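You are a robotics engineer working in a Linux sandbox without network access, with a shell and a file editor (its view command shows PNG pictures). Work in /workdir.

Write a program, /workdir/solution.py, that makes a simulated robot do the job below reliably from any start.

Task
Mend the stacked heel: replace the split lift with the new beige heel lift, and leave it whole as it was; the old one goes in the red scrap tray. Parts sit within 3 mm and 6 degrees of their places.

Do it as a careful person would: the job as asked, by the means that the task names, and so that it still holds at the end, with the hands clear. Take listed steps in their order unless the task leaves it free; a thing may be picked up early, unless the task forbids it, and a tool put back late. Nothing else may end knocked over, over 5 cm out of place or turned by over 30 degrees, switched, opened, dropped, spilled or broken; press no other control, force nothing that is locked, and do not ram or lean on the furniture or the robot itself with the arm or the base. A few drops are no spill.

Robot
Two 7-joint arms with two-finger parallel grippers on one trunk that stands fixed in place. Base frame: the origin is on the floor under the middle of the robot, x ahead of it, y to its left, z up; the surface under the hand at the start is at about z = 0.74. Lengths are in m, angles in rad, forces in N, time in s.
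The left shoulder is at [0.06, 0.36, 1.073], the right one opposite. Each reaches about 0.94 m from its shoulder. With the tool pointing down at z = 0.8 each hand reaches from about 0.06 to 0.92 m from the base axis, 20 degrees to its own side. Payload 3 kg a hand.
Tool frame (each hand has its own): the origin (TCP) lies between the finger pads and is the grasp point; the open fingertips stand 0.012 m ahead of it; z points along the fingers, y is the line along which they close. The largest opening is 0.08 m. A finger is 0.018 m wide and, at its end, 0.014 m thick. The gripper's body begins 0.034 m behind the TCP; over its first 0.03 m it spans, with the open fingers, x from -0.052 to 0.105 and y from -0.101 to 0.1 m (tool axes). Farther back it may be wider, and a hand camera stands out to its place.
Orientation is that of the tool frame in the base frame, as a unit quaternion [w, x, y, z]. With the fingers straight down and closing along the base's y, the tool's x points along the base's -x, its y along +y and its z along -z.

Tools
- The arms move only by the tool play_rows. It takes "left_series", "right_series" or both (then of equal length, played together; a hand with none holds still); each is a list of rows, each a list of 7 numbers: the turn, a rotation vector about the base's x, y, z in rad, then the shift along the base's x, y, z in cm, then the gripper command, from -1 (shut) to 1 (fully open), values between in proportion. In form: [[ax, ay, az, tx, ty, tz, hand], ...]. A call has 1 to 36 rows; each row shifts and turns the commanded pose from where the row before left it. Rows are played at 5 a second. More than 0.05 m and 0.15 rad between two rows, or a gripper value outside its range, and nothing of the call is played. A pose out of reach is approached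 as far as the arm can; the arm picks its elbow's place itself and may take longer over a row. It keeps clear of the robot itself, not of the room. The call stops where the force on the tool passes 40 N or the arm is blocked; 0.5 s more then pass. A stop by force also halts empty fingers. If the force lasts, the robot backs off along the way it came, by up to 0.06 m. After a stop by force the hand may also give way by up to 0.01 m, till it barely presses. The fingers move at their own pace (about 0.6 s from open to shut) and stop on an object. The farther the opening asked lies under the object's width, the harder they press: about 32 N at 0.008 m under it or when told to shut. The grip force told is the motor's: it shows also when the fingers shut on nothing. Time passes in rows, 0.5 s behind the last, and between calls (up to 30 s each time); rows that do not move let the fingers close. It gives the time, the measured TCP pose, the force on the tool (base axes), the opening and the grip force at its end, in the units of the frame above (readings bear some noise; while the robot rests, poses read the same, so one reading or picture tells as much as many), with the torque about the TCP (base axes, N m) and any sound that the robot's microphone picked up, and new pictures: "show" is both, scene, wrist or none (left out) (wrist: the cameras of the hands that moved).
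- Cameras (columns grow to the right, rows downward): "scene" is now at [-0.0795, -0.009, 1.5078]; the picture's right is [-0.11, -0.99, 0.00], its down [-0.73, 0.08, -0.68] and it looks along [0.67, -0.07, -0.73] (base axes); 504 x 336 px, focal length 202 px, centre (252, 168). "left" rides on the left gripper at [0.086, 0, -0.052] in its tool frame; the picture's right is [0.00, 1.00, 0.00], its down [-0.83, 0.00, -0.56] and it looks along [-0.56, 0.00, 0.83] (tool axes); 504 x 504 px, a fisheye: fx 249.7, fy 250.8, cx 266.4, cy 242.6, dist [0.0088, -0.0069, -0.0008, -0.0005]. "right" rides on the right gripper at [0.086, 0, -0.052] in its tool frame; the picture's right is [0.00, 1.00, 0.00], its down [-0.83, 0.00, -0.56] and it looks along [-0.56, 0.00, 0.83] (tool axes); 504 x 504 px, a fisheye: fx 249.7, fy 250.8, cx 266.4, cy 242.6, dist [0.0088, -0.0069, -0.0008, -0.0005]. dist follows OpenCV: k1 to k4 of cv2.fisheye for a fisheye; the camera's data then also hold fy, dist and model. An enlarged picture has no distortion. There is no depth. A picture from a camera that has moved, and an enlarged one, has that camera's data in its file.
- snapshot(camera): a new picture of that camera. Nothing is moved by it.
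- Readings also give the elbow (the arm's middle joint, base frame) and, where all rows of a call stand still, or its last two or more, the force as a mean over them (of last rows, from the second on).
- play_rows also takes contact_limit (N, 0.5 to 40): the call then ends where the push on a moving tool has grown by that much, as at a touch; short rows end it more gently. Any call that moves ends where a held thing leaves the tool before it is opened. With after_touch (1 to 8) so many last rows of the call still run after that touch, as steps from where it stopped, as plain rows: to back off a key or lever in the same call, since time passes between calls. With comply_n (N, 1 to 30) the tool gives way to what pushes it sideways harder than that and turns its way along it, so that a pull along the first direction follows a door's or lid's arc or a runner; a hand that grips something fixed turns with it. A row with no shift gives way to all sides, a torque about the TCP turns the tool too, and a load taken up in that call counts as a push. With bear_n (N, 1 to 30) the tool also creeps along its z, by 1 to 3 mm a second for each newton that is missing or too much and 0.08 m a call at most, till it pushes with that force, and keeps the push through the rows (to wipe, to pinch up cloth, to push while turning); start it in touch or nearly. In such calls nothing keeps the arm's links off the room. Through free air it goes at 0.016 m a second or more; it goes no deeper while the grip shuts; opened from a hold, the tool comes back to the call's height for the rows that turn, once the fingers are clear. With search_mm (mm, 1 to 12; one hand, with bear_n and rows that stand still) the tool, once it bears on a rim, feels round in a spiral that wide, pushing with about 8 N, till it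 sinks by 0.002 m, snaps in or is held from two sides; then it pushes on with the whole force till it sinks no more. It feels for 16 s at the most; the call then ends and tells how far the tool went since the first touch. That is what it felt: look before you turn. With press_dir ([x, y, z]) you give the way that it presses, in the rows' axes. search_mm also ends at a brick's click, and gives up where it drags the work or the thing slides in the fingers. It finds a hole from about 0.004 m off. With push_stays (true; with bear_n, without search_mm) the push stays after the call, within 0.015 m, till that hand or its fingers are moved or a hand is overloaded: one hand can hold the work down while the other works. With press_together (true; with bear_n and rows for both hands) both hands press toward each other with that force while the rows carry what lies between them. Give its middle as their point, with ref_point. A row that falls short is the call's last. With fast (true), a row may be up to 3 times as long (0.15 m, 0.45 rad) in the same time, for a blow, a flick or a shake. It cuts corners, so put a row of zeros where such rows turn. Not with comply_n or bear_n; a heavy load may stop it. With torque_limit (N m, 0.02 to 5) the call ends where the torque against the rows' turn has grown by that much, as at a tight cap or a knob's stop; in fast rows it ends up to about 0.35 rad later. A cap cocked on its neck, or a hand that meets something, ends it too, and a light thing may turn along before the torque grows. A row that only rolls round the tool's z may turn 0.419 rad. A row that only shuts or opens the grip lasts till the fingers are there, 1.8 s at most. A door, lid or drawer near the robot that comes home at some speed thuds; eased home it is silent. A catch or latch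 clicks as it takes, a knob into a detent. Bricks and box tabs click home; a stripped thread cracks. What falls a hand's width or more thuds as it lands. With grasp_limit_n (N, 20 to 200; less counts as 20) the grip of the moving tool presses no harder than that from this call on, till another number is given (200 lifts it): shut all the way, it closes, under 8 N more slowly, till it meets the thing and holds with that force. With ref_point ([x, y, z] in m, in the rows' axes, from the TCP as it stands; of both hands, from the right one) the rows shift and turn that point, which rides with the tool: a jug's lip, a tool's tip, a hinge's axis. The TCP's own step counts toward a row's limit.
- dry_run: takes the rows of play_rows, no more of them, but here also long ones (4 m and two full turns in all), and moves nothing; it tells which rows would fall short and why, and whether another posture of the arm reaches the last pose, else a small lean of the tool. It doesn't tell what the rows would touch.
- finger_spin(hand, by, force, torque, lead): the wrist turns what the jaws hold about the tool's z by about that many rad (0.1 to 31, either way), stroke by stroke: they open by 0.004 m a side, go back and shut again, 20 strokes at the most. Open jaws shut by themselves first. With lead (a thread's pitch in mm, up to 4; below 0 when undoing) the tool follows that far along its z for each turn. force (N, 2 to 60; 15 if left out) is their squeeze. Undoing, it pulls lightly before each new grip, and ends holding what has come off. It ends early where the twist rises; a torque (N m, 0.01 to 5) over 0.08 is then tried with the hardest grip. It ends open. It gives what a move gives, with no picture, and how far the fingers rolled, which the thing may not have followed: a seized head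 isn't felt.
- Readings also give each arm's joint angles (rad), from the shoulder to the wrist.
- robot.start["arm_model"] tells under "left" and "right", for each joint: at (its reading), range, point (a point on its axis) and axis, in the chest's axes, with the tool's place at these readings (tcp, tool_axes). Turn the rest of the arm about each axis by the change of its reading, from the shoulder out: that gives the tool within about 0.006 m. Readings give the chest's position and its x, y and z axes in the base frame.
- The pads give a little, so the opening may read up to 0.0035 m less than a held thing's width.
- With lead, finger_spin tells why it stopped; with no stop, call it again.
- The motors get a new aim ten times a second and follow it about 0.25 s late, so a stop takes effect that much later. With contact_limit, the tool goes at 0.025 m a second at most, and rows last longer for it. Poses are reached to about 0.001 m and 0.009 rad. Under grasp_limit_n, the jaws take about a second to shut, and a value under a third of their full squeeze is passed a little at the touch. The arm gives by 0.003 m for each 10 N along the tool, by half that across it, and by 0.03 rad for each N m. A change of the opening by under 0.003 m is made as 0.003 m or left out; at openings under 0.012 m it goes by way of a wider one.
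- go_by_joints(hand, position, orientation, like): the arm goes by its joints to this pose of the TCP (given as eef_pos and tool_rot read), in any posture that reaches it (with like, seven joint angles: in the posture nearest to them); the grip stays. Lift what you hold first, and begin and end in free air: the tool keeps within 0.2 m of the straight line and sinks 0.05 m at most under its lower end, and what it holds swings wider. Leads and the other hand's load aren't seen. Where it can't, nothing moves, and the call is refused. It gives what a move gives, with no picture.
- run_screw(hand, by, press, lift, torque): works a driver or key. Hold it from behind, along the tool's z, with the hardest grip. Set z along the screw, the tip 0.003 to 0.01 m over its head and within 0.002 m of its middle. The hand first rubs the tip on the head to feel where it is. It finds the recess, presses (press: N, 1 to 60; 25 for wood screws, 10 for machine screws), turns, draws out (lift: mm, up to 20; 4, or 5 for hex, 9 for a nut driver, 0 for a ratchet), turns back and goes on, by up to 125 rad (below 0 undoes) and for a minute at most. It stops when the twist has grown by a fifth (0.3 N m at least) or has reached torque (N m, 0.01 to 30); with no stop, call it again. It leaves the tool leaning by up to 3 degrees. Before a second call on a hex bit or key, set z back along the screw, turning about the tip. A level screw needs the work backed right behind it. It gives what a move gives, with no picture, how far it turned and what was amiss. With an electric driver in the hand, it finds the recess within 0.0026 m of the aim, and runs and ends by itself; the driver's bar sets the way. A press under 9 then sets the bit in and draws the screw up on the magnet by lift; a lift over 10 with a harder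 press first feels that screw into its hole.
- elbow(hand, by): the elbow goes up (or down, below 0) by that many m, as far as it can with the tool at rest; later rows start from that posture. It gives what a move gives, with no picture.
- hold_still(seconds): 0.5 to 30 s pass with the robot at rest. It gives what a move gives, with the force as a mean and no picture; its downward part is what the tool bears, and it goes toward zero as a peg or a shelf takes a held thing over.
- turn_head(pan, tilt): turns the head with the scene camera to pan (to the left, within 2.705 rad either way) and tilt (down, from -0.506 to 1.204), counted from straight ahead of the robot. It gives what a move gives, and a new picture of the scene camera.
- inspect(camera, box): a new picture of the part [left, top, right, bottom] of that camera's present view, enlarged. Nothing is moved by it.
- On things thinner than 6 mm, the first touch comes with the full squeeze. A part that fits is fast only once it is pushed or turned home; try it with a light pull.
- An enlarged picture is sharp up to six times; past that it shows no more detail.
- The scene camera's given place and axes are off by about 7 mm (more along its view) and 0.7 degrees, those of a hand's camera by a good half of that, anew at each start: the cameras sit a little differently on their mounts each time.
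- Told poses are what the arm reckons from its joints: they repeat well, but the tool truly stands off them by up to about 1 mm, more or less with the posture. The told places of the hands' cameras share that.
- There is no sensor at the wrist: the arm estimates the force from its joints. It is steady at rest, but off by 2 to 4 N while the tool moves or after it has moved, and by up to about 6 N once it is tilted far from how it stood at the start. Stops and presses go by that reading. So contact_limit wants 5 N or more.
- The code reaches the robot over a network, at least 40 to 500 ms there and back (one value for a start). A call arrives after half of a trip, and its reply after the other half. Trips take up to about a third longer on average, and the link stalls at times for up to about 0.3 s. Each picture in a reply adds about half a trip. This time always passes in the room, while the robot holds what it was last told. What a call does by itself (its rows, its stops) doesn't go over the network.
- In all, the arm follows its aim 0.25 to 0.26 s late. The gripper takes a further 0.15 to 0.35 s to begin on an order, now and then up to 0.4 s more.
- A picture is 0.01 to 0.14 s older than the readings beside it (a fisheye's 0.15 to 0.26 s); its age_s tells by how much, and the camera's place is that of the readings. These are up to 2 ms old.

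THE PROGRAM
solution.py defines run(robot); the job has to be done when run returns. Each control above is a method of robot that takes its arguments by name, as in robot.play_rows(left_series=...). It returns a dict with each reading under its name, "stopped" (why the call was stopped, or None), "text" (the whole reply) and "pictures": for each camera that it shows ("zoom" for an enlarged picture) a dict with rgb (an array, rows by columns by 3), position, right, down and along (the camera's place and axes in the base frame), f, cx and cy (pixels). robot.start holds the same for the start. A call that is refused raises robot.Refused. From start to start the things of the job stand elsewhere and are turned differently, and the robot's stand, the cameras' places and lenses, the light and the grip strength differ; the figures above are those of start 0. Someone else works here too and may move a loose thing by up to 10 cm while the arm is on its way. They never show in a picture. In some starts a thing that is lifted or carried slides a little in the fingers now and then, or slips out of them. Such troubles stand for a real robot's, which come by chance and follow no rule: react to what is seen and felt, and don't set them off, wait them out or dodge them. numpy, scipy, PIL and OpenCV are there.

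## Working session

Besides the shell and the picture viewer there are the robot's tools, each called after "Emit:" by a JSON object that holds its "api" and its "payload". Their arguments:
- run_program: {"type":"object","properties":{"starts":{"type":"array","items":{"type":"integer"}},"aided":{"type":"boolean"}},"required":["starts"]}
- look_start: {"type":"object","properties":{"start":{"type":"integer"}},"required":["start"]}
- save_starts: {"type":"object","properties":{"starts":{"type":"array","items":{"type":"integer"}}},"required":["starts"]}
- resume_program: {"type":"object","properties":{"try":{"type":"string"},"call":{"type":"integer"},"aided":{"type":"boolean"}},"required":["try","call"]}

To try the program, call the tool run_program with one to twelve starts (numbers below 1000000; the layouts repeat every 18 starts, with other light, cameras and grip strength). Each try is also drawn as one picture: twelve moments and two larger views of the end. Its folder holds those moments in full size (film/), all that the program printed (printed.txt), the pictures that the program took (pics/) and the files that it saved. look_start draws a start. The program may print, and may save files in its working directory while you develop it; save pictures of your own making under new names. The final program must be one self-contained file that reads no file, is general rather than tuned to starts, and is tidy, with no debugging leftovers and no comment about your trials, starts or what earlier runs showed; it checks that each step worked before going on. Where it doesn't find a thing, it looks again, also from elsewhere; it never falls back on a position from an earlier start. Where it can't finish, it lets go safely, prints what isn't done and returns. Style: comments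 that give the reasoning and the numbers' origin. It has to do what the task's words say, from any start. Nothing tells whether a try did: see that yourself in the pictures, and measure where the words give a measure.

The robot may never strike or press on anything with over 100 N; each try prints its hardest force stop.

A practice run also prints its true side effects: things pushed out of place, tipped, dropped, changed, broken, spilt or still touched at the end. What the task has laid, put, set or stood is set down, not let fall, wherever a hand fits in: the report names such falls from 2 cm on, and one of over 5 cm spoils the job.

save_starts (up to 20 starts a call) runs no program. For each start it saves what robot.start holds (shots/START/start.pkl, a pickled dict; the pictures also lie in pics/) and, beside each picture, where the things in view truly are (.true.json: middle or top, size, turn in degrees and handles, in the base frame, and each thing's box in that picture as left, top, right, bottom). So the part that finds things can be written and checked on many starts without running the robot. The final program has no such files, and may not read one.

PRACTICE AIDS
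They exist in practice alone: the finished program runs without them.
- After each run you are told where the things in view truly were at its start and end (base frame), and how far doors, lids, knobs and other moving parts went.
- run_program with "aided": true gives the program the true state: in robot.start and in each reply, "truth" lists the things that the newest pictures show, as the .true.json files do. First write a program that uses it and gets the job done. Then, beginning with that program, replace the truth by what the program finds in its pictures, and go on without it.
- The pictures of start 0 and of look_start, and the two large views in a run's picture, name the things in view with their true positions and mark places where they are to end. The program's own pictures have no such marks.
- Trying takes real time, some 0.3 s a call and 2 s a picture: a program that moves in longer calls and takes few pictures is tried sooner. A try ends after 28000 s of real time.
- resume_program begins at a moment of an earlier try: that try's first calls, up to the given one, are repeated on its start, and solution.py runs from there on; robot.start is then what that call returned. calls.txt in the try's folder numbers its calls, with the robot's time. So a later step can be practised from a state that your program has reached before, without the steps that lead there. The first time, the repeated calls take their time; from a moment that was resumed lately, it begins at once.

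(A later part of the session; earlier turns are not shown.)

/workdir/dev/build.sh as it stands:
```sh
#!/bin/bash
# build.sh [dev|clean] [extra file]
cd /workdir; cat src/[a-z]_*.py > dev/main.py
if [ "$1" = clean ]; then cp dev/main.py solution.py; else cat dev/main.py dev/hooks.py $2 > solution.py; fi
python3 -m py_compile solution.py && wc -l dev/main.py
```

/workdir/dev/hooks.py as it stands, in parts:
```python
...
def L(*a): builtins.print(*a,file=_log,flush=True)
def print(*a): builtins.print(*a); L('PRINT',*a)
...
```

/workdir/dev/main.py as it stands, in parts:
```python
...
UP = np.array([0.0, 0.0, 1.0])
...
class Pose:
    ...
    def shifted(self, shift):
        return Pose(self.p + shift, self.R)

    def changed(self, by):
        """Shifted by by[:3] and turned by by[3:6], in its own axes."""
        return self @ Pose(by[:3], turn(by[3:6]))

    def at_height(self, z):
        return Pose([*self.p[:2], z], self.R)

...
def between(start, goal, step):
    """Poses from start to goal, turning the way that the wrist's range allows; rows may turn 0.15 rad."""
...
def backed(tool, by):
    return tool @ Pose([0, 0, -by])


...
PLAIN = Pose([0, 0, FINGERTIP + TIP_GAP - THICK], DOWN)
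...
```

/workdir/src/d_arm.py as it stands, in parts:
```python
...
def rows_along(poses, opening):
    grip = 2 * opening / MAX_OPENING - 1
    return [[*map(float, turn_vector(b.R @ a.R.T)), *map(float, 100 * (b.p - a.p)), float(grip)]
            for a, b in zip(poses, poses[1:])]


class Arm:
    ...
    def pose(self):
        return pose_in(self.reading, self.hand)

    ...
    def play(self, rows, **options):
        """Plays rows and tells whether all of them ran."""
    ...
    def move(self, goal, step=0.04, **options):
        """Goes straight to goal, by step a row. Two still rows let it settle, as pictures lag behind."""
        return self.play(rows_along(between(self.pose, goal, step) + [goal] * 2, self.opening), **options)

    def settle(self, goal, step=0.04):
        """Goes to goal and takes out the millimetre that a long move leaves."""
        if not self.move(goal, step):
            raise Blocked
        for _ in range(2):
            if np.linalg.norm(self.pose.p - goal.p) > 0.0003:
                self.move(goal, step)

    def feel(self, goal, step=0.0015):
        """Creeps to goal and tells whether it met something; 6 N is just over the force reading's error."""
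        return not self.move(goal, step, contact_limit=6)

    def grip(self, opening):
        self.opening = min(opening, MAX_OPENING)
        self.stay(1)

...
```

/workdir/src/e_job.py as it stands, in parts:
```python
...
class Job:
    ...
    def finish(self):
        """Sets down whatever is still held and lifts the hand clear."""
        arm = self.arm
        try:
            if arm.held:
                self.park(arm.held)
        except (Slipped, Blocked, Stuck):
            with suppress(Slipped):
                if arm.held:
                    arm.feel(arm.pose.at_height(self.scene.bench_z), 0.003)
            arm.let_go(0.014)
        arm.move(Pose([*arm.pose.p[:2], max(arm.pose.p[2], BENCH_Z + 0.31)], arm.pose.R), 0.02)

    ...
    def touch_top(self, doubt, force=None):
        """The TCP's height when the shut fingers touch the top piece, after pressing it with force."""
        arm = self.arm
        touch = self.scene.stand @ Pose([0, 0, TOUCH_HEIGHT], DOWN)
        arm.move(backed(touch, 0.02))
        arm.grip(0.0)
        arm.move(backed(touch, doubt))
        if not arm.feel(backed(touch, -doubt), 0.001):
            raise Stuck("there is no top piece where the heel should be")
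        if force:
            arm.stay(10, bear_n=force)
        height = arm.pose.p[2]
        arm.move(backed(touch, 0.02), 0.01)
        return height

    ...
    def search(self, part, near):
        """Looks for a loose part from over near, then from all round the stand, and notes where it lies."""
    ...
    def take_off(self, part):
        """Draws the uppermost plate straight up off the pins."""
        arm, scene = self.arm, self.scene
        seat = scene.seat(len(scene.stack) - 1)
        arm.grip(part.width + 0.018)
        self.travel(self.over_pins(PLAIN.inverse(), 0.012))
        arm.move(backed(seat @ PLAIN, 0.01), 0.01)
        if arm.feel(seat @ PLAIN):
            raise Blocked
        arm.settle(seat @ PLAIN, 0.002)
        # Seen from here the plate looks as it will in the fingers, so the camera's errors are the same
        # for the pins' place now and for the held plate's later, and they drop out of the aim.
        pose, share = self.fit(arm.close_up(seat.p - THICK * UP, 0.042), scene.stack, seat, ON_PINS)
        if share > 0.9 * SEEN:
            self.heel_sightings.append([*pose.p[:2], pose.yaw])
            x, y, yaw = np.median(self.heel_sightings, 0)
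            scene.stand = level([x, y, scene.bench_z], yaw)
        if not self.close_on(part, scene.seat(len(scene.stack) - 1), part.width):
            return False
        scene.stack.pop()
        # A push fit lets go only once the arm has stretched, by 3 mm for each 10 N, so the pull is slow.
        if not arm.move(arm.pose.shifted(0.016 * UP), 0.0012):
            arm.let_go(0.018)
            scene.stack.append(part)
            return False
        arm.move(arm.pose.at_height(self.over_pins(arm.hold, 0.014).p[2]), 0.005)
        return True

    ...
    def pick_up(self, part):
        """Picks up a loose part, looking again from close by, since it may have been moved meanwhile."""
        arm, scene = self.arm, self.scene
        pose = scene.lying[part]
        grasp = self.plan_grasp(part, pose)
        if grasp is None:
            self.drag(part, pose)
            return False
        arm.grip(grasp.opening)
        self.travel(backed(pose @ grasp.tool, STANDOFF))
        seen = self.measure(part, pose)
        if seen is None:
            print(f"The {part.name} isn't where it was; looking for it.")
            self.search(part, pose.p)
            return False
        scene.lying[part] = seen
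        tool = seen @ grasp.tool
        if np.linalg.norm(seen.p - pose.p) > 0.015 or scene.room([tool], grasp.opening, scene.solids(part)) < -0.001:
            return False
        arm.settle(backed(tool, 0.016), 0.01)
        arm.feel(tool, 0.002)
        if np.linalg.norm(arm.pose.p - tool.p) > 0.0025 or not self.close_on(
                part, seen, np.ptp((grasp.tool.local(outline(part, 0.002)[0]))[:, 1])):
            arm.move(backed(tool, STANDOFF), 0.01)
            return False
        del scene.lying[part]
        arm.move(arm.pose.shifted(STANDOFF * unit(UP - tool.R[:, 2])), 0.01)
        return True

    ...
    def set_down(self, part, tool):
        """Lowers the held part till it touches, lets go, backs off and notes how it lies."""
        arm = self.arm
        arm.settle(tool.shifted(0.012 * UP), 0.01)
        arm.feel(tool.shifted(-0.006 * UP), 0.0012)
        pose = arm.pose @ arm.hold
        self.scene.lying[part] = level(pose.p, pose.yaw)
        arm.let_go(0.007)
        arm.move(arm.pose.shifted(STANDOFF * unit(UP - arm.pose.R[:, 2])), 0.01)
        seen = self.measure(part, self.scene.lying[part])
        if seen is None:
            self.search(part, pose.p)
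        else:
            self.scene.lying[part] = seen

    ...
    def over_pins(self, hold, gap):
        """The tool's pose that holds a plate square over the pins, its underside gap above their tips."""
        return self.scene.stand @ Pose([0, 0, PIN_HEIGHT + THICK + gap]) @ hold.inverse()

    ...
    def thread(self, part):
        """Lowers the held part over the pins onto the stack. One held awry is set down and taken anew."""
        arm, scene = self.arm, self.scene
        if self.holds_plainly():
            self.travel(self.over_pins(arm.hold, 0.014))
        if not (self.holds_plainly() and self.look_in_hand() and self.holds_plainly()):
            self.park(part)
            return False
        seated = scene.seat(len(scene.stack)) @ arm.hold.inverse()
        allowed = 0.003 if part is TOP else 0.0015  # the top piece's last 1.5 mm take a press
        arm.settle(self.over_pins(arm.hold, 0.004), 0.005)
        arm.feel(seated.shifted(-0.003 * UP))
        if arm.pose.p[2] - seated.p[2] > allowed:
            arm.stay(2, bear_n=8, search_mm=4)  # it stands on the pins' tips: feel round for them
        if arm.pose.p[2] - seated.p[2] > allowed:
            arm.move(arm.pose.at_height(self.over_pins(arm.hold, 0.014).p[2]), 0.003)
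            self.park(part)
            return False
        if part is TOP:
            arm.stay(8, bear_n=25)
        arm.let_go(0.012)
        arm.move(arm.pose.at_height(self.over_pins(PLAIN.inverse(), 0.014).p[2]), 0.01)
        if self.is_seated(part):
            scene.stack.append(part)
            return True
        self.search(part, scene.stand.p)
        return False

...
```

```bash
cd /workdir && python3 - <<'E'
p='src/d_arm.py'; s=open(p).read()
a=s.index('    def settle('); b=s.index('    def grip(')
s=s[:a]+'''    def feel(self, start, goal, step=0.0015):
        """Goes to start, creeps on to goal and tells whether it met something on that last stretch.

        A quick move ends up to a millimetre off; the first slow row takes that out. The limit of 6 N is
        just over the error of the force reading.
        """
        if not self.move(start, 0.008):
            raise Blocked
        way = [self.pose, *between(start, goal, step), goal, goal]
        return not self.play(rows_along(way, self.opening), contact_limit=6)

'''+s[b:]
open(p,'w').write(s)
p='src/e_job.py'; s=open(p).read()
def rep(a,b):
    global s
    assert s.count(a)==1,(a,s.count(a))
    s=s.replace(a,b)
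rep('arm.feel(arm.pose.at_height(self.scene.bench_z), 0.003)','arm.feel(arm.pose, arm.pose.at_height(self.scene.bench_z), 0.003)')
rep('''        arm.move(backed(touch, doubt))
        if not arm.feel(backed(touch, -doubt), 0.001):''','''        if not arm.feel(backed(touch, doubt), backed(touch, -doubt), 0.001):''')
rep('''        arm.move(backed(seat @ PLAIN, 0.01), 0.01)
        if arm.feel(seat @ PLAIN):
            raise Blocked
        arm.settle(seat @ PLAIN, 0.002)
''','''        if arm.feel(backed(seat @ PLAIN, 0.01), seat @ PLAIN):
            raise Blocked
''')
rep('''        arm.settle(backed(tool, 0.016), 0.01)
        arm.feel(tool, 0.002)
''','''        arm.feel(backed(tool, 0.016), tool, 0.002)
''')
rep('''        arm.settle(tool.shifted(0.012 * UP), 0.01)
        arm.feel(tool.shifted(-0.006 * UP), 0.0012)
''','''        arm.feel(tool.shifted(0.012 * UP), tool.shifted(-0.006 * UP), 0.0012)
''')
rep('''        arm.settle(self.over_pins(arm.hold, 0.004), 0.005)
        arm.feel(seated.shifted(-0.003 * UP))
''','''        arm.feel(self.over_pins(arm.hold, 0.008), seated.shifted(-0.003 * UP))
''')
open(p,'w').write(s)
E
cat > dev/summ.py <<'E'
#!/usr/bin/env python3
# summ.py RUNPREFIX : short digest of each log
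import sys,glob,re,numpy as np
for d in sorted(sum([glob.glob('/workdir/runs/%s*'%a) for a in sys.argv[1:]],[]),key=lambda d:(d.split('/')[-1][:3],int(re.findall(r'\d+',d)[-1]))):
    try: L=open(d+'/log.txt').read().split('\n')
    except Exception as e: print(d,'no log'); continue
    out=[]; q={}; E={}
    for i,l in enumerate(L):
        s=l.strip()
        if s.startswith('FIT'):
            k=re.search(r"\[('?\w*'?)\]",s).group(1).strip("'") or 'SEAT'; q.setdefault(k,[]).append(float(re.search(r' q(\d\.\d+)',s).group(1)))
        if s.startswith('PRINT') and 'is mended' not in s: out.append('%d:%s'%(i+1,s[6:90]))
        if 'Traceback' in s or s.startswith('REFUSED'): out.append('%d:%s'%(i+1,s[:90]))
        if 'search_mm' in s: out.append('%d:SPIRAL'%(i+1))
        if 'STOP' in s and 'contact_limit' not in s and 'left the tool' not in s: out.append('%d:STOP %s'%(i+1,s.split('STOP')[1][:70]))
        if re.match(r'<(take_off|pick_up|thread|scrap|is_seated|look_in_hand|close_on) False',s): out.append('%d:%s'%(i+1,s[1:-6]+'=F'))
        if s.startswith('>search') and len([x for x in L[:i] if '>search' in x]): out.append('%d:search'%(i+1))
        if s.startswith('>drag'): out.append('%d:drag'%(i+1))
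    print(d.split('/')[-1],[l for l in L if l.startswith('END')],'OK' if any('is mended' in l for l in L) else 'NOT DONE',' '.join('%s%.2f'%(k[:4],min(v)) for k,v in q.items()))
    for o in out: print('    ',o)
E
cat > dev/lg.sh <<'E'
#!/bin/bash
# lg.sh RUNDIR from to
sed -n "$2,$3p" /workdir/runs/$1/log.txt | sed 's/J \[[^]]*\]//; s/ J  */ /; s/  */ /g; s/{.contact_limit.: 6}/CL/; s/STOP stopped in row \([0-9]*\) (right hand): the force on the tool changed.*/touch\1/; s/true tilt/tt/' | cut -c1-${4:-170}
E
chmod +x dev/lg.sh dev/summ.py; dev/build.sh dev
```

```text
1305 dev/main.py
```

Emit:
{"api": "run_program", "payload": {"starts": [0,2,3,4,5,6,7,8,9], "aided": true}}

```text
start 0: the program ran to its end; ended at 241 s after 123 calls; force stops 0; side effects: hr split was dropped, not set down; picture: runs/012_start0/film.png
truly, at the start (base frame, m): heel lift middle [0.542, 0.104, 0.744], turned 50.0 degrees; heel lift middle [0.57, 0.02, 0.852], turned 0.0 degrees; heel lift middle [0.57, 0.02, 0.86], turned 0.0 degrees; heel lift middle [0.57, 0.02, 0.868], turned 0.0 degrees; rubber top piece middle [0.57, 0.02, 0.876], turned 0.0 degrees; split lift middle [0.57, 0.02, 0.844], turned 0.0 degrees; red scrap tray top [0.79, -0.13, 0.744], turned 0.0 degrees; heel leaflet middle [0.574, 0.298, 0.873], turned 11.0 degrees; scrap tray middle [0.79, -0.13, 0.755], turned 0.0 degrees
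truly, at the end (base frame, m): heel lift middle [0.542, 0.104, 0.744], turned 50.0 degrees; heel lift middle [0.395, -0.066, 0.744], turned 0.0 degrees; heel lift middle [0.47, -0.14, 0.744], turned 0.0 degrees; heel lift middle [0.575, -0.171, 0.744], turned 0.0 degrees; rubber top piece middle [0.381, 0.024, 0.744], turned 0.0 degrees; split lift middle [0.79, -0.128, 0.748], turned 79.0 degrees; red scrap tray top [0.79, -0.13, 0.744], turned 0.0 degrees; scrap tray middle [0.79, -0.13, 0.755], turned 0.0 degrees; ankle strap middle [0.995, -0.155, 0.778], turned 0.0 degrees; left footbed middle [0.995, 0.018, 0.745], turned 0.0 degrees; toe strap middle [1.095, -0.155, 0.761], turned 0.0 degrees
The split lift slipped out of the fingers; looking for it.
Stopped: there is no room to take the new beige lift. Not done: the heel isn't rebuilt with the new lift; the top piece isn't pressed home.

start 2: the program ran to its end; ended at 454 s after 240 calls; force stops 0; side effects: none; picture: runs/012_start2/film.png
truly, at the start (base frame, m): heel lift middle [0.643, -0.066, 0.744], turned -154.0 degrees; heel lift middle [0.62, 0.02, 0.852], turned 0.0 degrees; heel lift middle [0.62, 0.02, 0.86], turned 0.0 degrees; heel lift middle [0.62, 0.02, 0.868], turned 0.0 degrees; rubber top piece middle [0.62, 0.02, 0.876], turned 0.0 degrees; split lift middle [0.62, 0.02, 0.844], turned 0.0 degrees; red scrap tray top [0.84, -0.13, 0.744], turned 0.0 degrees; heel leaflet middle [0.595, 0.251, 0.873], turned -16.0 degrees
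truly, at the end (base frame, m): heel lift middle [0.621, 0.021, 0.844], turned 0.0 degrees; heel lift middle [0.62, 0.02, 0.852], turned 0.0 degrees; heel lift middle [0.62, 0.02, 0.86], turned 0.0 degrees; heel lift middle [0.62, 0.02, 0.868], turned -1.0 degrees; rubber top piece middle [0.62, 0.02, 0.876], turned 0.0 degrees; split lift middle [0.838, -0.127, 0.748], turned 77.0 degrees; red scrap tray top [0.837, -0.129, 0.744], turned 0.0 degrees; heel leaflet middle [0.595, 0.251, 0.873], turned -16.0 degrees; scrap tray middle [0.837, -0.129, 0.755], turned 0.0 degrees
The heel is mended and the split lift lies in the scrap tray.

start 3: the program ran to its end; ended at 405 s after 219 calls; force stops 0; side effects: none; picture: runs/012_start3/film.png
truly, at the start (base frame, m): heel lift middle [0.478, -0.02, 0.744], turned -114.0 degrees; heel lift middle [0.57, 0.02, 0.852], turned 0.0 degrees; heel lift middle [0.57, 0.02, 0.86], turned 0.0 degrees; heel lift middle [0.57, 0.02, 0.868], turned 0.0 degrees; rubber top piece middle [0.57, 0.02, 0.876], turned 0.0 degrees; split lift middle [0.57, 0.02, 0.844], turned 0.0 degrees; red scrap tray top [0.79, -0.13, 0.744], turned 0.0 degrees; heel leaflet middle [0.595, 0.212, 0.873], turned 3.0 degrees
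truly, at the end (base frame, m): heel lift middle [0.57, 0.02, 0.844], turned 0.0 degrees; heel lift middle [0.571, 0.02, 0.852], turned 1.0 degrees; heel lift middle [0.571, 0.02, 0.86], turned 0.0 degrees; heel lift middle [0.57, 0.019, 0.868], turned 0.0 degrees; rubber top piece middle [0.57, 0.02, 0.876], turned 1.0 degrees; split lift middle [0.791, -0.13, 0.748], turned 79.0 degrees; red scrap tray top [0.79, -0.13, 0.744], turned 0.0 degrees; heel leaflet middle [0.595, 0.212, 0.873], turned 3.0 degrees; scrap tray middle [0.79, -0.13, 0.755], turned 0.0 degrees
The heel is mended and the split lift lies in the scrap tray.

start 4: the program ran to its end; ended at 476 s after 267 calls; force stops 1, the hardest at 40 N; side effects: none; picture: runs/012_start4/film.png
truly, at the start (base frame, m): heel lift middle [0.505, 0.011, 0.744], turned -20.0 degrees; heel lift middle [0.62, 0.07, 0.852], turned 0.0 degrees; heel lift middle [0.62, 0.07, 0.86], turned 0.0 degrees; heel lift middle [0.62, 0.07, 0.868], turned 0.0 degrees; rubber top piece middle [0.62, 0.07, 0.876], turned 0.0 degrees; split lift middle [0.62, 0.07, 0.844], turned 0.0 degrees; red scrap tray top [0.84, -0.08, 0.744], turned 0.0 degrees; heel leaflet middle [0.706, 0.334, 0.873], turned -12.0 degrees
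truly, at the end (base frame, m): heel lift middle [0.62, 0.071, 0.844], turned 0.0 degrees; heel lift middle [0.621, 0.07, 0.852], turned 0.0 degrees; heel lift middle [0.62, 0.07, 0.86], turned 0.0 degrees; heel lift middle [0.621, 0.07, 0.868], turned 0.0 degrees; rubber top piece middle [0.62, 0.07, 0.876], turned 0.0 degrees; split lift middle [0.838, -0.075, 0.748], turned 77.0 degrees; red scrap tray top [0.836, -0.079, 0.744], turned 0.0 degrees; heel leaflet middle [0.706, 0.334, 0.873], turned -12.0 degrees; scrap tray middle [0.836, -0.079, 0.755], turned 0.0 degrees
The cream lift slipped out of the fingers; looking for it.
The hand met something on its way with the red lift; backing off.
The red lift slipped out of the fingers; looking for it.
The rubber top piece slipped out of the fingers; looking for it.
The heel is mended and the split lift lies in the scrap tray.

start 5: the program ran to its end; ended at 470 s after 219 calls; force stops 0; side effects: none; picture: runs/012_start5/film.png
truly, at the start (base frame, m): heel lift middle [0.467, -0.049, 0.744], turned 123.0 degrees; heel lift middle [0.57, 0.02, 0.852], turned 0.0 degrees; heel lift middle [0.57, 0.02, 0.86], turned 0.0 degrees; heel lift middle [0.57, 0.02, 0.868], turned 0.0 degrees; rubber top piece middle [0.57, 0.02, 0.876], turned 0.0 degrees; split lift middle [0.57, 0.02, 0.844], turned 0.0 degrees; red scrap tray top [0.79, -0.13, 0.744], turned 0.0 degrees; heel leaflet middle [0.515, 0.233, 0.873], turned 10.0 degrees
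truly, at the end (base frame, m): heel lift middle [0.57, 0.02, 0.844], turned 0.0 degrees; heel lift middle [0.57, 0.021, 0.852], turned 0.0 degrees; heel lift middle [0.57, 0.021, 0.86], turned 0.0 degrees; heel lift middle [0.57, 0.02, 0.868], turned 0.0 degrees; rubber top piece middle [0.57, 0.02, 0.876], turned 0.0 degrees; split lift middle [0.788, -0.125, 0.748], turned 76.0 degrees; red scrap tray top [0.79, -0.13, 0.744], turned 0.0 degrees; heel leaflet middle [0.515, 0.233, 0.873], turned 10.0 degrees; scrap tray middle [0.79, -0.13, 0.755], turned 0.0 degrees
The heel is mended and the split lift lies in the scrap tray.

start 6: the program ran to its end; ended at 436 s after 243 calls; force stops 0; side effects: none; picture: runs/012_start6/film.png
truly, at the start (base frame, m): heel lift middle [0.379, 0.026, 0.744], turned -40.0 degrees; heel lift middle [0.62, 0.07, 0.852], turned 0.0 degrees; heel lift middle [0.62, 0.07, 0.86], turned 0.0 degrees; heel lift middle [0.62, 0.07, 0.868], turned 0.0 degrees; rubber top piece middle [0.62, 0.07, 0.876], turned 0.0 degrees; split lift middle [0.62, 0.07, 0.844], turned 0.0 degrees; red scrap tray top [0.84, -0.08, 0.744], turned 0.0 degrees; heel leaflet middle [0.577, 0.229, 0.873], turned 0.0 degrees
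truly, at the end (base frame, m): heel lift middle [0.621, 0.07, 0.844], turned 0.0 degrees; heel lift middle [0.621, 0.07, 0.852], turned 0.0 degrees; heel lift middle [0.62, 0.071, 0.86], turned 0.0 degrees; heel lift middle [0.621, 0.07, 0.868], turned 0.0 degrees; rubber top piece middle [0.62, 0.07, 0.876], turned 0.0 degrees; split lift middle [0.846, -0.079, 0.748], turned 75.0 degrees; red scrap tray top [0.835, -0.078, 0.744], turned 0.0 degrees; heel leaflet middle [0.577, 0.229, 0.873], turned 0.0 degrees; scrap tray middle [0.835, -0.078, 0.755], turned 0.0 degrees
The hand met something on its way with the cream lift; backing off.
The cream lift slipped out of the fingers; looking for it.
The red lift slipped out of the fingers; looking for it.
The heel is mended and the split lift lies in the scrap tray.

start 7: the program ran to its end; ended at 419 s after 219 calls; force stops 0; side effects: none; picture: runs/012_start7/film.png
truly, at the start (base frame, m): heel lift middle [0.456, 0.087, 0.744], turned 131.0 degrees; heel lift middle [0.57, 0.02, 0.852], turned 0.0 degrees; heel lift middle [0.57, 0.02, 0.86], turned 0.0 degrees; heel lift middle [0.57, 0.02, 0.868], turned 0.0 degrees; rubber top piece middle [0.57, 0.02, 0.876], turned 0.0 degrees; split lift middle [0.57, 0.02, 0.844], turned 0.0 degrees; red scrap tray top [0.79, -0.13, 0.744], turned 0.0 degrees; heel leaflet middle [0.635, 0.31, 0.873], turned -4.0 degrees; scrap tray middle [0.79, -0.13, 0.755], turned 0.0 degrees; ankle strap middle [0.995, -0.155, 0.778], turned 0.0 degrees
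truly, at the end (base frame, m): heel lift middle [0.571, 0.02, 0.844], turned 0.0 degrees; heel lift middle [0.57, 0.02, 0.852], turned 1.0 degrees; heel lift middle [0.57, 0.021, 0.86], turned 0.0 degrees; heel lift middle [0.57, 0.021, 0.868], turned 1.0 degrees; rubber top piece middle [0.57, 0.02, 0.876], turned 0.0 degrees; split lift middle [0.79, -0.128, 0.748], turned 79.0 degrees; red scrap tray top [0.79, -0.13, 0.744], turned 0.0 degrees; heel leaflet middle [0.635, 0.31, 0.873], turned -4.0 degrees; scrap tray middle [0.79, -0.13, 0.755], turned 0.0 degrees
The heel is mended and the split lift lies in the scrap tray.

start 8: the program ran to its end; ended at 442 s after 205 calls; force stops 0; side effects: none; picture: runs/012_start8/film.png
truly, at the start (base frame, m): heel lift middle [0.457, 0.044, 0.744], turned -139.0 degrees; heel lift middle [0.57, 0.02, 0.852], turned 0.0 degrees; heel lift middle [0.57, 0.02, 0.86], turned 0.0 degrees; heel lift middle [0.57, 0.02, 0.868], turned 0.0 degrees; rubber top piece middle [0.57, 0.02, 0.876], turned 0.0 degrees; split lift middle [0.57, 0.02, 0.844], turned 0.0 degrees; red scrap tray top [0.79, -0.13, 0.744], turned 0.0 degrees; heel leaflet middle [0.665, 0.231, 0.873], turned -7.0 degrees; scrap tray middle [0.79, -0.13, 0.755], turned 0.0 degrees
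truly, at the end (base frame, m): heel lift middle [0.571, 0.02, 0.844], turned 0.0 degrees; heel lift middle [0.571, 0.02, 0.852], turned 0.0 degrees; heel lift middle [0.57, 0.02, 0.86], turned 0.0 degrees; heel lift middle [0.571, 0.02, 0.868], turned 1.0 degrees; rubber top piece middle [0.57, 0.02, 0.876], turned 0.0 degrees; split lift middle [0.791, -0.128, 0.748], turned 79.0 degrees; red scrap tray top [0.79, -0.13, 0.744], turned 0.0 degrees; heel leaflet middle [0.665, 0.231, 0.873], turned -7.0 degrees; scrap tray middle [0.79, -0.13, 0.755], turned 0.0 degrees
The heel is mended and the split lift lies in the scrap tray.

start 9: the program ran to its end; ended at 390 s after 206 calls; force stops 0; side effects: none; picture: runs/012_start9/film.png
truly, at the start (base frame, m): heel lift middle [0.345, -0.019, 0.744], turned -116.0 degrees; heel lift middle [0.57, 0.02, 0.852], turned 0.0 degrees; heel lift middle [0.57, 0.02, 0.86], turned 0.0 degrees; heel lift middle [0.57, 0.02, 0.868], turned 0.0 degrees; rubber top piece middle [0.57, 0.02, 0.876], turned 0.0 degrees; split lift middle [0.57, 0.02, 0.844], turned 0.0 degrees; red scrap tray top [0.79, -0.13, 0.744], turned 0.0 degrees; heel leaflet middle [0.578, 0.175, 0.873], turned 0.0 degrees; scrap tray middle [0.79, -0.13, 0.755], turned 0.0 degrees
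truly, at the end (base frame, m): heel lift middle [0.57, 0.02, 0.844], turned -1.0 degrees; heel lift middle [0.571, 0.019, 0.852], turned 0.0 degrees; heel lift middle [0.57, 0.021, 0.86], turned 0.0 degrees; heel lift middle [0.571, 0.021, 0.868], turned 0.0 degrees; rubber top piece middle [0.57, 0.02, 0.876], turned 0.0 degrees; split lift middle [0.791, -0.127, 0.748], turned 79.0 degrees; red scrap tray top [0.79, -0.13, 0.744], turned 0.0 degrees; heel leaflet middle [0.578, 0.175, 0.873], turned 0.0 degrees; scrap tray middle [0.79, -0.13, 0.755], turned 0.0 degrees
The heel is mended and the split lift lies in the scrap tray.
```

```bash
cd /workdir && dev/summ.py 012
```

```text
012_start0 ['END calls 123 t 240.6'] NOT DONE UNCA0.56 FLAT0.73 ON_P0.67
     184:The split lift slipped out of the fingers; looking for it.
     187:search
     241:drag
     242:Stopped: there is no room to take the new beige lift. Not done: the heel isn't rebui
012_start2 ['END calls 240 t 453.5'] OK UNCA0.51 FLAT0.68 ASKE0.72 ON_P0.64 IN_H0.46 SEAT0.72 SLID0.76
     238:thread=F
     306:thread=F
012_start3 ['END calls 219 t 405.0'] OK UNCA0.58 FLAT0.86 ON_P0.65 IN_H0.59 SEAT0.79 SLID0.77
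     232:thread=F
012_start4 ['END calls 267 t 475.9'] OK UNCA0.60 FLAT0.79 ON_P0.56 IN_H0.67 SEAT0.80
     131:The cream lift slipped out of the fingers; looking for it.
     134:search
     356:The hand met something on its way with the red lift; backing off.
     360:The red lift slipped out of the fingers; looking for it.
     414:The rubber top piece slipped out of the fingers; looking for it.
     417:search
     460:thread=F
     484:SPIRAL
     484:STOP  stopped in row 2 (right hand): it sank and bears again, or is held fr
012_start5 ['END calls 219 t 469.9'] OK UNCA0.61 FLAT0.84 ON_P0.66 IN_H0.71 SEAT0.78
     232:thread=F
012_start6 ['END calls 243 t 435.6'] OK UNCA0.47 FLAT0.63 ASKE0.65 ON_P0.65 IN_H0.47 SEAT0.78 SLID0.76
     300:The hand met something on its way with the cream lift; backing off.
     307:The cream lift slipped out of the fingers; looking for it.
     310:search
     373:The red lift slipped out of the fingers; looking for it.
     376:search
012_start7 ['END calls 219 t 419.2'] OK UNCA0.55 FLAT0.85 ON_P0.66 IN_H0.74 SEAT0.74
     232:thread=F
012_start8 ['END calls 205 t 441.6'] OK UNCA0.61 FLAT0.67 ASKE0.77 ON_P0.60 IN_H0.67 SEAT0.76
012_start9 ['END calls 206 t 390.0'] OK UNCA0.67 FLAT0.82 ON_P0.63 IN_H0.70 SEAT0.74
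```

```bash
cd /workdir && dev/lg.sh 012_start0 168 250; echo; dev/lg.sh 012_start4 122 150
```

```text
 #90 t176.8 r 1 T(0.3949 -0.0654 0.7999 y0 t0) w0.0742 F [2.2, -0.1, -2.0] 
 #91 t179.6 r 10 T(0.5700 0.0193 0.9040 y-0 t0) w0.0742 F [-0.3, -1.4, -1.8] 
 #92 t181.7 r 7 T(0.5700 0.0200 0.8642 y0 t0) w0.0742 F [0.2, -1.2, 0.3] 
 #93 t184.4 r 10 CL T(0.5701 0.0200 0.8553 y-0 t0) w0.0742 F [0.5, -1.3, 1.2] 
 FIT015 split lift 1 ['ON_PINS'] P(0.5700 0.0202 0.8486 y0.2 t0.1) q0.81 err [-0. 0.2 0.6] yaw 0.2 tt 0 tint [-0.09 -0.21 -1.28]
 >close_on split lift P(0.5700 0.0199 0.8487 y0.2 t0.0) 0.0564
 #95 t186.8 r 1 T(0.5701 0.0201 0.8553 y-0 t0) w0.0558 F [0.7, -1.1, 1.3] 
 <close_on True
 #96 t190.8 r 16 T(0.5699 0.0200 0.8699 y-0 t0) w0.0558 F [-0.5, 0.7, -1.9] 
 #97 t193.5 r 10 T(0.5696 0.0195 0.9067 y-0 t0) w0.0558 F [-0.8, 1.9, -1.8] 
 <take_off True
 >scrap split lift
 >tray_place
 dry every row is in reach
 <tray_place T(0.7906 -0.1310 0.7593 y78 t0)
 #99 t197.9 r 17 T(0.7906 -0.1313 0.8971 y78 t0) w0.0000 F [0.1, -1.1, -0.9] STOP stopped in row 14 (right hand): the held thing left the tool; the commanded pose is now 
PRINT The split lift slipped out of the fingers; looking for it.
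 >after_slip split lift
 #100 t199.8 r 6 T(0.7907 -0.1317 0.9272 y78 t0) w0.0000 F [-0.2, -2.0, -1.3] 
 >search split lift [ 0.7906 -0.1313 0.8971]
 #101 t201.5 r 1 T(0.7907 -0.1317 0.9272 y78 t0) w0.0800 F [-0.4, -2.2, -1.4] 
 >overlook [ 0.7906 -0.1313 0.7407] 0.0000
 #102 t204.8 r 13 T(0.7696 -0.1489 0.9813 y-0 t0) w0.0800 F [-0.7, 0.4, -1.2] 
 >spot_plates
 <spot_plates (P(0.8018 -0.1377 0.7487 y80.0 t0.0), P(0.6113 0.0303 0.7487 y-90.0 t0.0), P(0.5903 0.0288 0.7487 y-90.0 t0.0), P(0.7208 -0.3207 0.7487 y180.0 t0.0))
 >spot_plates
 <spot_plates (P(0.6360 -0.0579 0.8707 y-100.0 t0.0), P(0.6660 -0.0399 0.8707 y0.0 t0.0), P(0.7410 -0.0009 0.8707 y180.0 t0.0), P(0.6345 -0.0999 0.8707 y0.0 t0.0))
 >looks_like split lift P(0.8018 -0.1377 0.7487 y80.0 t0.0)
 <looks_like True
 >measure split lift P(0.8018 -0.1377 0.7487 y80.0 t0.0)
 FIT016 split lift 1 ['FLAT'] P(0.7996 -0.1377 0.7527 y78.8 t0.1) q0.73 err [0.6 0.3 0.7] yaw -0.2 tt 0 tint [-0.11 -0.25 -0.31]
 <measure P(0.7996 -0.1377 0.7527 y78.8 t0.1)
 >pick_up split lift
 >plan_grasp split lift P(0.7996 -0.1377 0.7527 y78.8 t0.1)
 dry every row is in reach
 <plan_grasp G(T(0.0000 0.0000 0.0060 y0 t0) o0.070)
 #106 t208.1 r 1 T(0.7696 -0.1489 0.9813 y0 t0) w0.0700 F [-0.5, 0.4, -1.3] 
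 #107 t211.9 r 15 T(0.7996 -0.1379 0.8034 y79 t0) w0.0700 F [0.4, 1.5, -2.0] 
 >measure split lift P(0.7996 -0.1377 0.7527 y78.8 t0.1)
 FIT017 split lift 1 ['FLAT'] P(0.7994 -0.1376 0.7527 y78.7 t0.1) q0.94 err [0.4 0.4 0.7] yaw -0.3 tt 0 tint [-0.07 -0.22 -1.08]
 <measure P(0.7994 -0.1376 0.7527 y78.7 t0.1)
 #109 t214.5 r 6 T(0.7992 -0.1379 0.7745 y79 t0) w0.0700 F [0.6, 0.5, 0.1] 
 #110 t217.4 r 11 CL T(0.7990 -0.1376 0.7585 y79 t0) w0.0700 F [0.0, -3.3, 0.5] 
 >close_on split lift P(0.7994 -0.1376 0.7527 y78.7 t0.1) 0.0564
 #111 t219.2 r 1 T(0.7991 -0.1375 0.7586 y79 t0) w0.0560 F [0.0, -3.1, 0.6] 
 <close_on True
 #112 t221.3 r 7 T(0.7993 -0.1375 0.8033 y79 t0) w0.0560 F [-0.6, -0.2, -0.7] 
 <pick_up True
 >scrap split lift
 >tray_place
 dry every row is in reach
 <tray_place T(0.7906 -0.1310 0.7586 y78 t0)
 #114 t223.5 r 4 T(0.7902 -0.1309 0.8491 y78 t0) w0.0560 F [-0.1, -0.5, -1.2] 
 >find_tray
 >find_border
 <find_border (P(0.7910 -0.1286 0.7407 y0.9 t0.0), 0.8333333)
 <find_tray P(0.7910 -0.1286 0.7407 y0.9 t0.0)
 >tray_place
 dry every row is in reach
 <tray_place T(0.7910 -0.1285 0.7586 y79 t0)
 #117 t226.1 r 4 T(0.7910 -0.1288 0.8040 y78 t0) w0.0560 F [0.4, -0.3, -1.9] 
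 >set_down split lift T(0.7910 -0.1285 0.7586 y79 t0)
 #118 t228.2 r 7 T(0.7918 -0.1280 0.7698 y79 t1) w0.0560 F [-1.0, -1.3, -1.4] 
 #119 t231.7 r 19 CL T(0.7911 -0.1283 0.7625 y79 t0) w0.0560 F [-0.3, -2.0, -2.3] touch14
 #120 t233.3 r 1 T(0.7902 -0.1282 0.7628 y79 t0) w0.0628 F [-0.1, -1.0, -2.1] 
 #121 t235.4 r 7 T(0.7904 -0.1284 0.8076 y79 t0) w0.0628 F [-1.6, -1.6, -0.9] 
 >measure split lift P(0.7911 -0.1283 0.7566 y78.8 t0.0)
 FIT018 split lift 1 ['FLAT'] P(0.7910 -0.1282 0.7527 y79.0 t0.1) q0.91 err [ 1. -0.2 0.7] yaw -0.0 tt 0 tint [-0.08 -0.22 -1.12]
 <measure P(0.7910 -0.1282 0.7527 y79.0 t0.1)
 <scrap True
>transfer new beige lift 
 >pick_up new beige lift
 >plan_grasp new beige lift P(0.5429 0.1034 0.7487 y50.2 t0.2)
 >drag new beige lift P(0.5429 0.1034 0.7487 y50.2 t0.2)
PRINT Stopped: there is no room to take the new beige lift. Not done: the heel isn't rebuilt with the new lift; the top piece isn't pressed home.
>finish
 #123 t240.6 r 15 T(0.7907 -0.1283 1.0499 y79 t0) w0.0628 F [0.9, -1.5, -0.4] 
END calls 123 t 240.6

 #67 t116.9 r 1 T(0.6192 0.0707 0.8703 y0 t0) w0.0489 F [0.4, 0.8, 0.8] 
 <close_on True
 #68 t120.7 r 16 T(0.6189 0.0707 0.8851 y0 t0) w0.0489 F [-0.8, 0.0, 0.5] 
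 #69 t122.8 r 7 T(0.6191 0.0709 0.9052 y0 t0) w0.0489 F [-0.7, 0.1, -0.3] 
 <take_off True
 >park cream lift
 >parking_place
 <parking_place T(0.5344 -0.1047 0.7543 y0 t0)
 #70 t125.7 r 13 T(0.5339 -0.1049 0.8004 y0 t0) w0.0006 F [-0.9, 1.1, 1.0] STOP stopped in row 12 (right hand): the held thing left the tool; the commanded pose is now th
PRINT The cream lift slipped out of the fingers; looking for it.
 >after_slip cream lift
 #71 t127.5 r 6 T(0.5340 -0.1053 0.8303 y0 t0) w0.0000 F [-0.7, 0.6, 0.2] 
 >search cream lift [ 0.5339 -0.1049 0.8004]
 #72 t129.1 r 1 T(0.5341 -0.1053 0.8304 y0 t0) w0.0801 F [-0.7, 0.5, 0.1] 
 >overlook [ 0.5339 -0.1049 0.7398] 0.0000
 #73 t131.3 r 8 T(0.5739 -0.1046 0.9805 y0 t0) w0.0801 F [-0.9, 0.6, -1.3] 
 >spot_plates
 <spot_plates (P(0.5241 -0.1083 0.7478 y0.0 t0.0), P(0.6186 -0.1203 0.7478 y0.0 t0.0), P(0.6426 -0.1203 0.7478 y-110.0 t0.0), P(0.6651 0.0717 0.7478 y90.0 t0.0))
 >spot_plates
 <spot_plates (P(0.5890 0.1218 0.8698 y-110.0 t0.0), P(0.6265 0.1368 0.8698 y110.0 t0.0), P(0.6085 0.1698 0.8698 y70.0 t0.0), P(0.5875 0.0018 0.8698 y70.0 t0.0))
 >looks_like cream lift P(0.5241 -0.1083 0.7478 y0.0 t0.0)
 <looks_like True
 >measure cream lift P(0.5241 -0.1083 0.7478 y0.0 t0.0)
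 FIT012 cream lift 1 ['FLAT'] P(0.5239 -0.1089 0.7478 y0.8 t0.0) q0.98 err [-1.1 -0.9 -0.2] yaw -0.2 tt 0 tint [-0.09 -0.13 -0.06]
 <measure P(0.5239 -0.1089 0.7478 y0.8 t0.0)
 >pick_up cream lift
 >plan_grasp cream lift P(0.5239 -0.1089 0.7478 y0.8 t0.0)
 dry every row is in reach
 <plan_grasp G(T(0.0000 0.0000 0.0060 y0 t0) o0.063)
```

```bash
cd /workdir && dev/lg.sh 012_start4 340 500 200 | grep -v -E '^ ?[<>](close_on|measure|plan_grasp)|dry'
```

```text
 #178 t317.4 r 1 T(0.6086 0.0705 0.9122 y0 t0) w0.0597 F [0.5, 1.4, -0.1] 
 #179 t320.0 r 10 T(0.4293 0.0913 0.7978 y0 t0) w0.0597 F [-1.2, 0.4, 0.0] 
 FIT028 red lift 1 ['FLAT'] P(0.4292 0.0914 0.7478 y0.2 t0.1) q0.92 err [-0.8 0.4 -0.2] yaw 0.2 tt 0 tint [ 0.31 -0.26 -0.73]
 #181 t322.3 r 6 T(0.4295 0.0921 0.7706 y0 t0) w0.0597 F [0.0, -0.7, 0.9] 
 #182 t325.1 r 11 CL T(0.4287 0.0911 0.7535 y0 t0) w0.0597 F [-1.2, 0.3, -0.2] 
 #183 t326.8 r 1 T(0.4287 0.0911 0.7536 y0 t0) w0.0456 F [-1.1, 0.3, -0.2] 
 #184 t328.8 r 7 T(0.4286 0.0905 0.7984 y0 t0) w0.0456 F [-0.3, 0.9, -1.3] 
 <pick_up True
 >thread red lift
 #185 t332.2 r 13 T(0.6181 0.0708 0.9043 y0 t0) w0.0357 F [-0.8, -0.6, 0.5] STOP stopped in row 13 (right hand): the held thing left the tool; the commanded pose is now the measured one 
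PRINT The hand met something on its way with the red lift; backing off.
 #186 t334.2 r 7 T(0.6179 0.0708 0.9448 y0 t0) w0.0000 F [-0.9, 0.4, -0.3] 
 >thread red lift
 #187 t335.6 r 4 T(0.6183 0.0701 0.9042 y0 t0) w0.0000 F [-0.6, -0.8, -1.2] 
PRINT The red lift slipped out of the fingers; looking for it.
 >after_slip red lift
 #188 t337.5 r 6 T(0.6185 0.0705 0.9344 y0 t0) w0.0000 F [-1.0, 0.3, 0.1] 
 >is_seated red lift
 #189 t339.1 r 1 T(0.6185 0.0705 0.9343 y0 t0) w0.0801 F [-1.0, 0.3, 0.1] 
 #190 t340.3 r 3 T(0.6089 0.0702 0.9114 y0 t0) w0.0801 F [-1.7, 1.1, 0.2] 
 FIT029 red lift 1 [] P(0.6198 0.0702 0.8722 y0.2 t0.1) q0.82 err [-1.2 0.2 0.2] yaw 0.2 tt 0 tint [ 0.33 -0.25 -0.79]
 <is_seated True
 >take_off red lift
 #192 t341.7 r 1 T(0.6090 0.0702 0.9116 y0 t0) w0.0639 F [-1.7, 1.0, 0.3] 
 #193 t342.9 r 3 T(0.6195 0.0707 0.9025 y0 t0) w0.0639 F [-0.7, -0.4, 0.1] 
 #194 t344.3 r 4 T(0.6190 0.0705 0.8883 y0 t0) w0.0639 F [-1.1, -0.2, -0.9] 
 #195 t346.9 r 10 CL T(0.6193 0.0709 0.8783 y0 t0) w0.0639 F [-0.8, -0.4, -0.8] 
 FIT030 red lift 4 ['ON_PINS'] P(0.6195 0.0705 0.8718 y0.2 t0.0) q0.56 err [-1.5 0.5 -0.2] yaw 0.2 tt 0 tint [ 0.43 -0.17 -1.52]
 #197 t349.4 r 1 T(0.6191 0.0706 0.8782 y0 t0) w0.0453 F [-1.8, 0.0, 0.5] 
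 #198 t353.2 r 16 T(0.6193 0.0703 0.8933 y0 t0) w0.0453 F [-0.3, -0.6, -1.3] 
 #199 t354.8 r 5 T(0.6190 0.0704 0.9054 y0 t0) w0.0453 F [-0.7, 0.1, 0.1] 
 <take_off True
 >thread red lift
 #200 t356.0 r 3 T(0.6190 0.0704 0.9054 y0 t0) w0.0453 F [-0.8, 0.1, 0.1] 
 >look_in_hand
 FIT031 red lift 1 ['IN_HAND'] P(0.6196 0.0708 0.8988 y0.3 t0.3) q0.72 err [-1.4 -0.2 -0.2] yaw 0.3 tt 0 tint [ 0.39 -0.19 -1.61]
 <look_in_hand True
 #202 t357.8 r 3 T(0.6183 0.0707 0.8991 y0 t0) w0.0453 F [0.2, 0.0, 0.5] 
 #203 t362.4 r 20 CL T(0.6192 0.0699 0.8785 y0 t0) w0.0453 F [-1.9, -1.0, 5.1] 
 #204 t364.1 r 1 T(0.6191 0.0698 0.8785 y0 t0) w0.0573 F [0.2, 0.6, -0.1] 
 #205 t365.7 r 5 T(0.6191 0.0698 0.9025 y0 t0) w0.0573 F [-0.4, -0.1, -0.3] 
 >is_seated red lift
 #206 t366.9 r 1 T(0.6191 0.0699 0.9024 y0 t0) w0.0801 F [-0.4, -0.1, -0.3] 
 #207 t368.1 r 3 T(0.6091 0.0705 0.9115 y0 t0) w0.0801 F [0.7, 0.0, -0.7] 
 FIT032 red lift 1 [] P(0.6195 0.0701 0.8720 y0.1 t0.1) q0.80 err [-1.5 0.1 -0. ] yaw 0.1 tt 0 tint [ 0.33 -0.25 -0.79]
 <is_seated True
 <thread True
>transfer rubber top piece 
 >pick_up rubber top piece
 #210 t369.7 r 1 T(0.6092 0.0705 0.9113 y0 t0) w0.0579 F [0.7, 0.1, -0.7] 
 #211 t372.8 r 12 T(0.6243 -0.1193 0.7987 y0 t0) w0.0579 F [1.2, 0.3, 0.3] 
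 FIT033 rubber top piece 1 ['FLAT'] P(0.6246 -0.1197 0.7477 y0.4 t0.1) q0.96 err [-0.4 0.3 -0.3] yaw 0.4 tt 0 tint [-0.12 -0.27 -1.34]
 #213 t375.0 r 6 T(0.6246 -0.1201 0.7698 y0 t0) w0.0579 F [-0.9, 0.4, -0.3] 
 #214 t378.0 r 12 CL T(0.6249 -0.1194 0.7538 y1 t0) w0.0579 F [-0.5, 0.7, -0.4] 
 #215 t379.7 r 1 T(0.6249 -0.1194 0.7538 y1 t0) w0.0414 F [-0.6, 0.8, -0.4] 
 #216 t381.7 r 7 T(0.6246 -0.1198 0.7989 y1 t0) w0.0414 F [0.1, 0.0, -0.6] 
 <pick_up True
 >thread rubber top piece
 #217 t384.4 r 13 T(0.6213 0.0261 0.9026 y1 t1) w0.0000 F [-0.2, -1.2, -0.2] STOP stopped in row 10 (right hand): the held thing left the tool; the commanded pose is now the measured one thud 
PRINT The rubber top piece slipped out of the fingers; looking for it.
 >after_slip rubber top piece
 #218 t386.2 r 6 T(0.6210 0.0255 0.9325 y1 t0) w0.0000 F [-0.6, 0.4, -0.2] 
 >search rubber top piece [0.6213 0.0261 0.9026]
 #219 t387.7 r 1 T(0.6210 0.0255 0.9324 y1 t0) w0.0801 F [-0.6, 0.3, -0.3] 
 >overlook [0.6213 0.0261 0.7398] 0.0000
 #220 t389.3 r 5 T(0.6614 0.0263 0.9798 y0 t0) w0.0801 F [-1.6, 0.8, -0.3] 
 >spot_plates
 <spot_plates (P(0.6128 -0.0103 0.7478 y0.0 t0.0), P(0.5978 -0.2098 0.7478 y90.0 t0.0), P(0.5903 0.0407 0.7478 y60.0 t0.0), P(0.4748 -0.2128 0.7478 y90.0 t0.0))
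 >spot_plates
 <spot_plates (P(0.5876 0.0378 0.8698 y50.0 t0.0), P(0.6731 0.1848 0.8698 y170.0 t0.0), P(0.5906 0.0138 0.8698 y0.0 t0.0), P(0.5951 0.0573 0.8698 y90.0 t0.0))
 >looks_like rubber top piece P(0.6128 -0.0103 0.7478 y0.0 t0.0)
 <looks_like True
 FIT034 rubber top piece 1 ['FLAT'] P(0.6141 -0.0113 0.7478 y0.9 t0.0) q0.81 err [-0.9 -0.3 -0.2] yaw -0.1 tt 0 tint [-0.13 -0.29 -1.12]
 >pick_up rubber top piece
 #224 t391.9 r 1 T(0.6613 0.0264 0.9799 y0 t0) w0.0579 F [-1.6, 0.6, -0.2] 
 #225 t396.1 r 18 T(0.6132 -0.0195 0.7998 y91 t11) w0.0579 F [0.3, 0.9, -0.7] 
 FIT035 rubber top piece 1 ['FLAT'] P(0.6139 -0.0104 0.7477 y0.8 t0.1) q0.92 err [-1.1 0.6 -0.3] yaw -0.2 tt 0 tint [-0.12 -0.27 -1.45]
 #227 t398.4 r 6 T(0.6147 -0.0128 0.7717 y91 t11) w0.0579 F [-0.6, 0.5, 0.0] 
 #228 t401.1 r 11 CL T(0.6136 -0.0100 0.7555 y91 t12) w0.0579 F [-0.8, -0.6, -0.7] 
 #229 t402.9 r 1 T(0.6139 -0.0092 0.7553 y91 t12) w0.0414 F [-0.2, 0.0, -0.3] 
 #230 t404.9 r 7 T(0.6136 -0.0136 0.8002 y91 t12) w0.0414 F [-0.2, 0.1, -1.4] 
 <pick_up True
 >thread rubber top piece
 >park rubber top piece
 >parking_place
 <parking_place T(0.4292 0.0615 0.7554 y90 t12)
 #231 t408.6 r 15 T(0.4297 0.0610 0.7999 y90 t12) w0.0414 F [-0.9, 1.0, 0.1] 
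 >set_down rubber top piece T(0.4292 0.0615 0.7554 y90 t12)
 #232 t410.6 r 7 T(0.4292 0.0612 0.7677 y90 t12) w0.0414 F [-0.6, -0.1, 0.9] 
 #233 t414.5 r 19 CL T(0.4289 0.0618 0.7554 y90 t12) w0.0414 F [-1.0, 0.9, -0.2] touch16
 #234 t415.7 r 1 T(0.4289 0.0618 0.7554 y90 t12) w0.0483 F [-0.8, 1.1, -0.7] 
 #235 t417.7 r 7 T(0.4291 0.0567 0.7997 y90 t12) w0.0483 F [0.3, -0.1, -0.8] 
 FIT036 rubber top piece 1 ['FLAT'] P(0.4278 0.0602 0.7476 y0.0 t0.1) q0.98 err [-1.2 0.2 -0.4] yaw 0.0 tt 0 tint [-0.1 -0.23 -1.57]
 <park True
 <thread False
 >pick_up rubber top piece
 #238 t419.2 r 1 T(0.4290 0.0568 0.8000 y90 t12) w0.0585 F [-0.6, 0.0, -0.9] 
 #239 t423.1 r 16 T(0.4280 0.0602 0.7985 y0 t0) w0.0585 F [-0.9, 0.2, 0.4] 
 FIT037 rubber top piece 1 ['FLAT'] P(0.4283 0.0603 0.7477 y0.1 t0.1) q0.97 err [-0.7 0.3 -0.3] yaw 0.1 tt 0 tint [-0.12 -0.27 -1.32]
 #241 t425.3 r 6 T(0.4278 0.0603 0.7697 y0 t0) w0.0585 F [-1.0, 0.3, 0.2] 
 #242 t428.3 r 12 CL T(0.4289 0.0604 0.7544 y0 t0) w0.0585 F [-1.0, 0.7, 0.7] 
 #243 t429.9 r 1 T(0.4289 0.0604 0.7540 y0 t0) w0.0414 F [-0.5, 0.0, 0.2] 
 #244 t431.9 r 7 T(0.4287 0.0602 0.7984 y0 t0) w0.0414 F [-0.9, 0.4, -0.5] 
 <pick_up True
 >thread rubber top piece
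 #245 t435.2 r 13 T(0.6201 0.0707 0.9058 y0 t0) w0.0414 F [-1.3, 0.0, -0.7] 
 >look_in_hand
 FIT038 rubber top piece 1 ['IN_HAND'] P(0.6202 0.0707 0.8995 y0.3 t0.3) q0.67 err [ 0.2 -0.3 -1.5] yaw 0.3 tt 0 tint [-0.1 -0.23 -2.05]
 <look_in_hand True
 #247 t436.8 r 3 T(0.6191 0.0706 0.8990 y0 t0) w0.0429 F [-0.2, -0.1, 0.2] 
 #248 t439.7 r 14 CL T(0.6196 0.0704 0.8893 y-0 t1) w0.0432 F [0.1, 1.5, 0.2] touch11
 #249 t446.1 r 2 {'bear_n': 8, 'search_mm': 4} T(0.6199 0.0694 0.8869 y0 t1) w0.0432 F [-0.5, 1.0, 0.3] STOP stopped in row 2 (right hand): it sank and bears again, or is held from two sides; the comm
 #250 t448.3 r 8 {'bear_n': 25} T(0.6206 0.0699 0.8845 y0 t1) w0.0432 F [-10.0, -6.1, 25.4] snap 
 #251 t450.2 r 1 T(0.6205 0.0698 0.8844 y0 t1) w0.0552 F [-1.0, -0.1, -0.2] 
 #252 t451.8 r 5 T(0.6200 0.0688 0.8908 y0 t1) w0.0552 F [0.1, 0.9, -1.0] 
 >is_seated rubber top piece
 #253 t453.0 r 1 T(0.6200 0.0688 0.8907 y0 t1) w0.0801 F [0.0, 0.9, -1.0] 
 #254 t454.2 r 3 T(0.6092 0.0703 0.9120 y0 t0) w0.0801 F [-0.5, 0.1, -0.1] 
 FIT039 rubber top piece 1 [] P(0.6198 0.0702 0.8798 y0.4 t0.1) q0.88 err [-0.2 0.2 -0.2] yaw 0.4 tt 0 tint [-0.12 -0.27 -1.36]
 <is_seated True
 <thread True
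>press_home
 >touch_top 0.0060 25
 #256 t455.8 r 3 T(0.6189 0.0709 0.9125 y0 t0) w0.0801 F [-0.9, -0.3, 0.5] 
 #257 t457.6 r 1 T(0.6189 0.0709 0.9125 y0 t0) w0.0000 F [-1.0, -0.3, 0.5] 
 #258 t459.0 r 4 T(0.6192 0.0706 0.8986 y0 t0) w0.0000 F [-0.7, 0.7, -0.6] 
 #259 t462.2 r 16 CL T(0.6193 0.0708 0.8928 y0 t0) w0.0000 F [-0.3, 0.9, 0.2] touch13
 #260 t464.8 r 10 {'bear_n': 25} T(0.6192 0.0709 0.8927 y0 t0) w0.0000 F [-9.6, -6.2, 24.8] 
```

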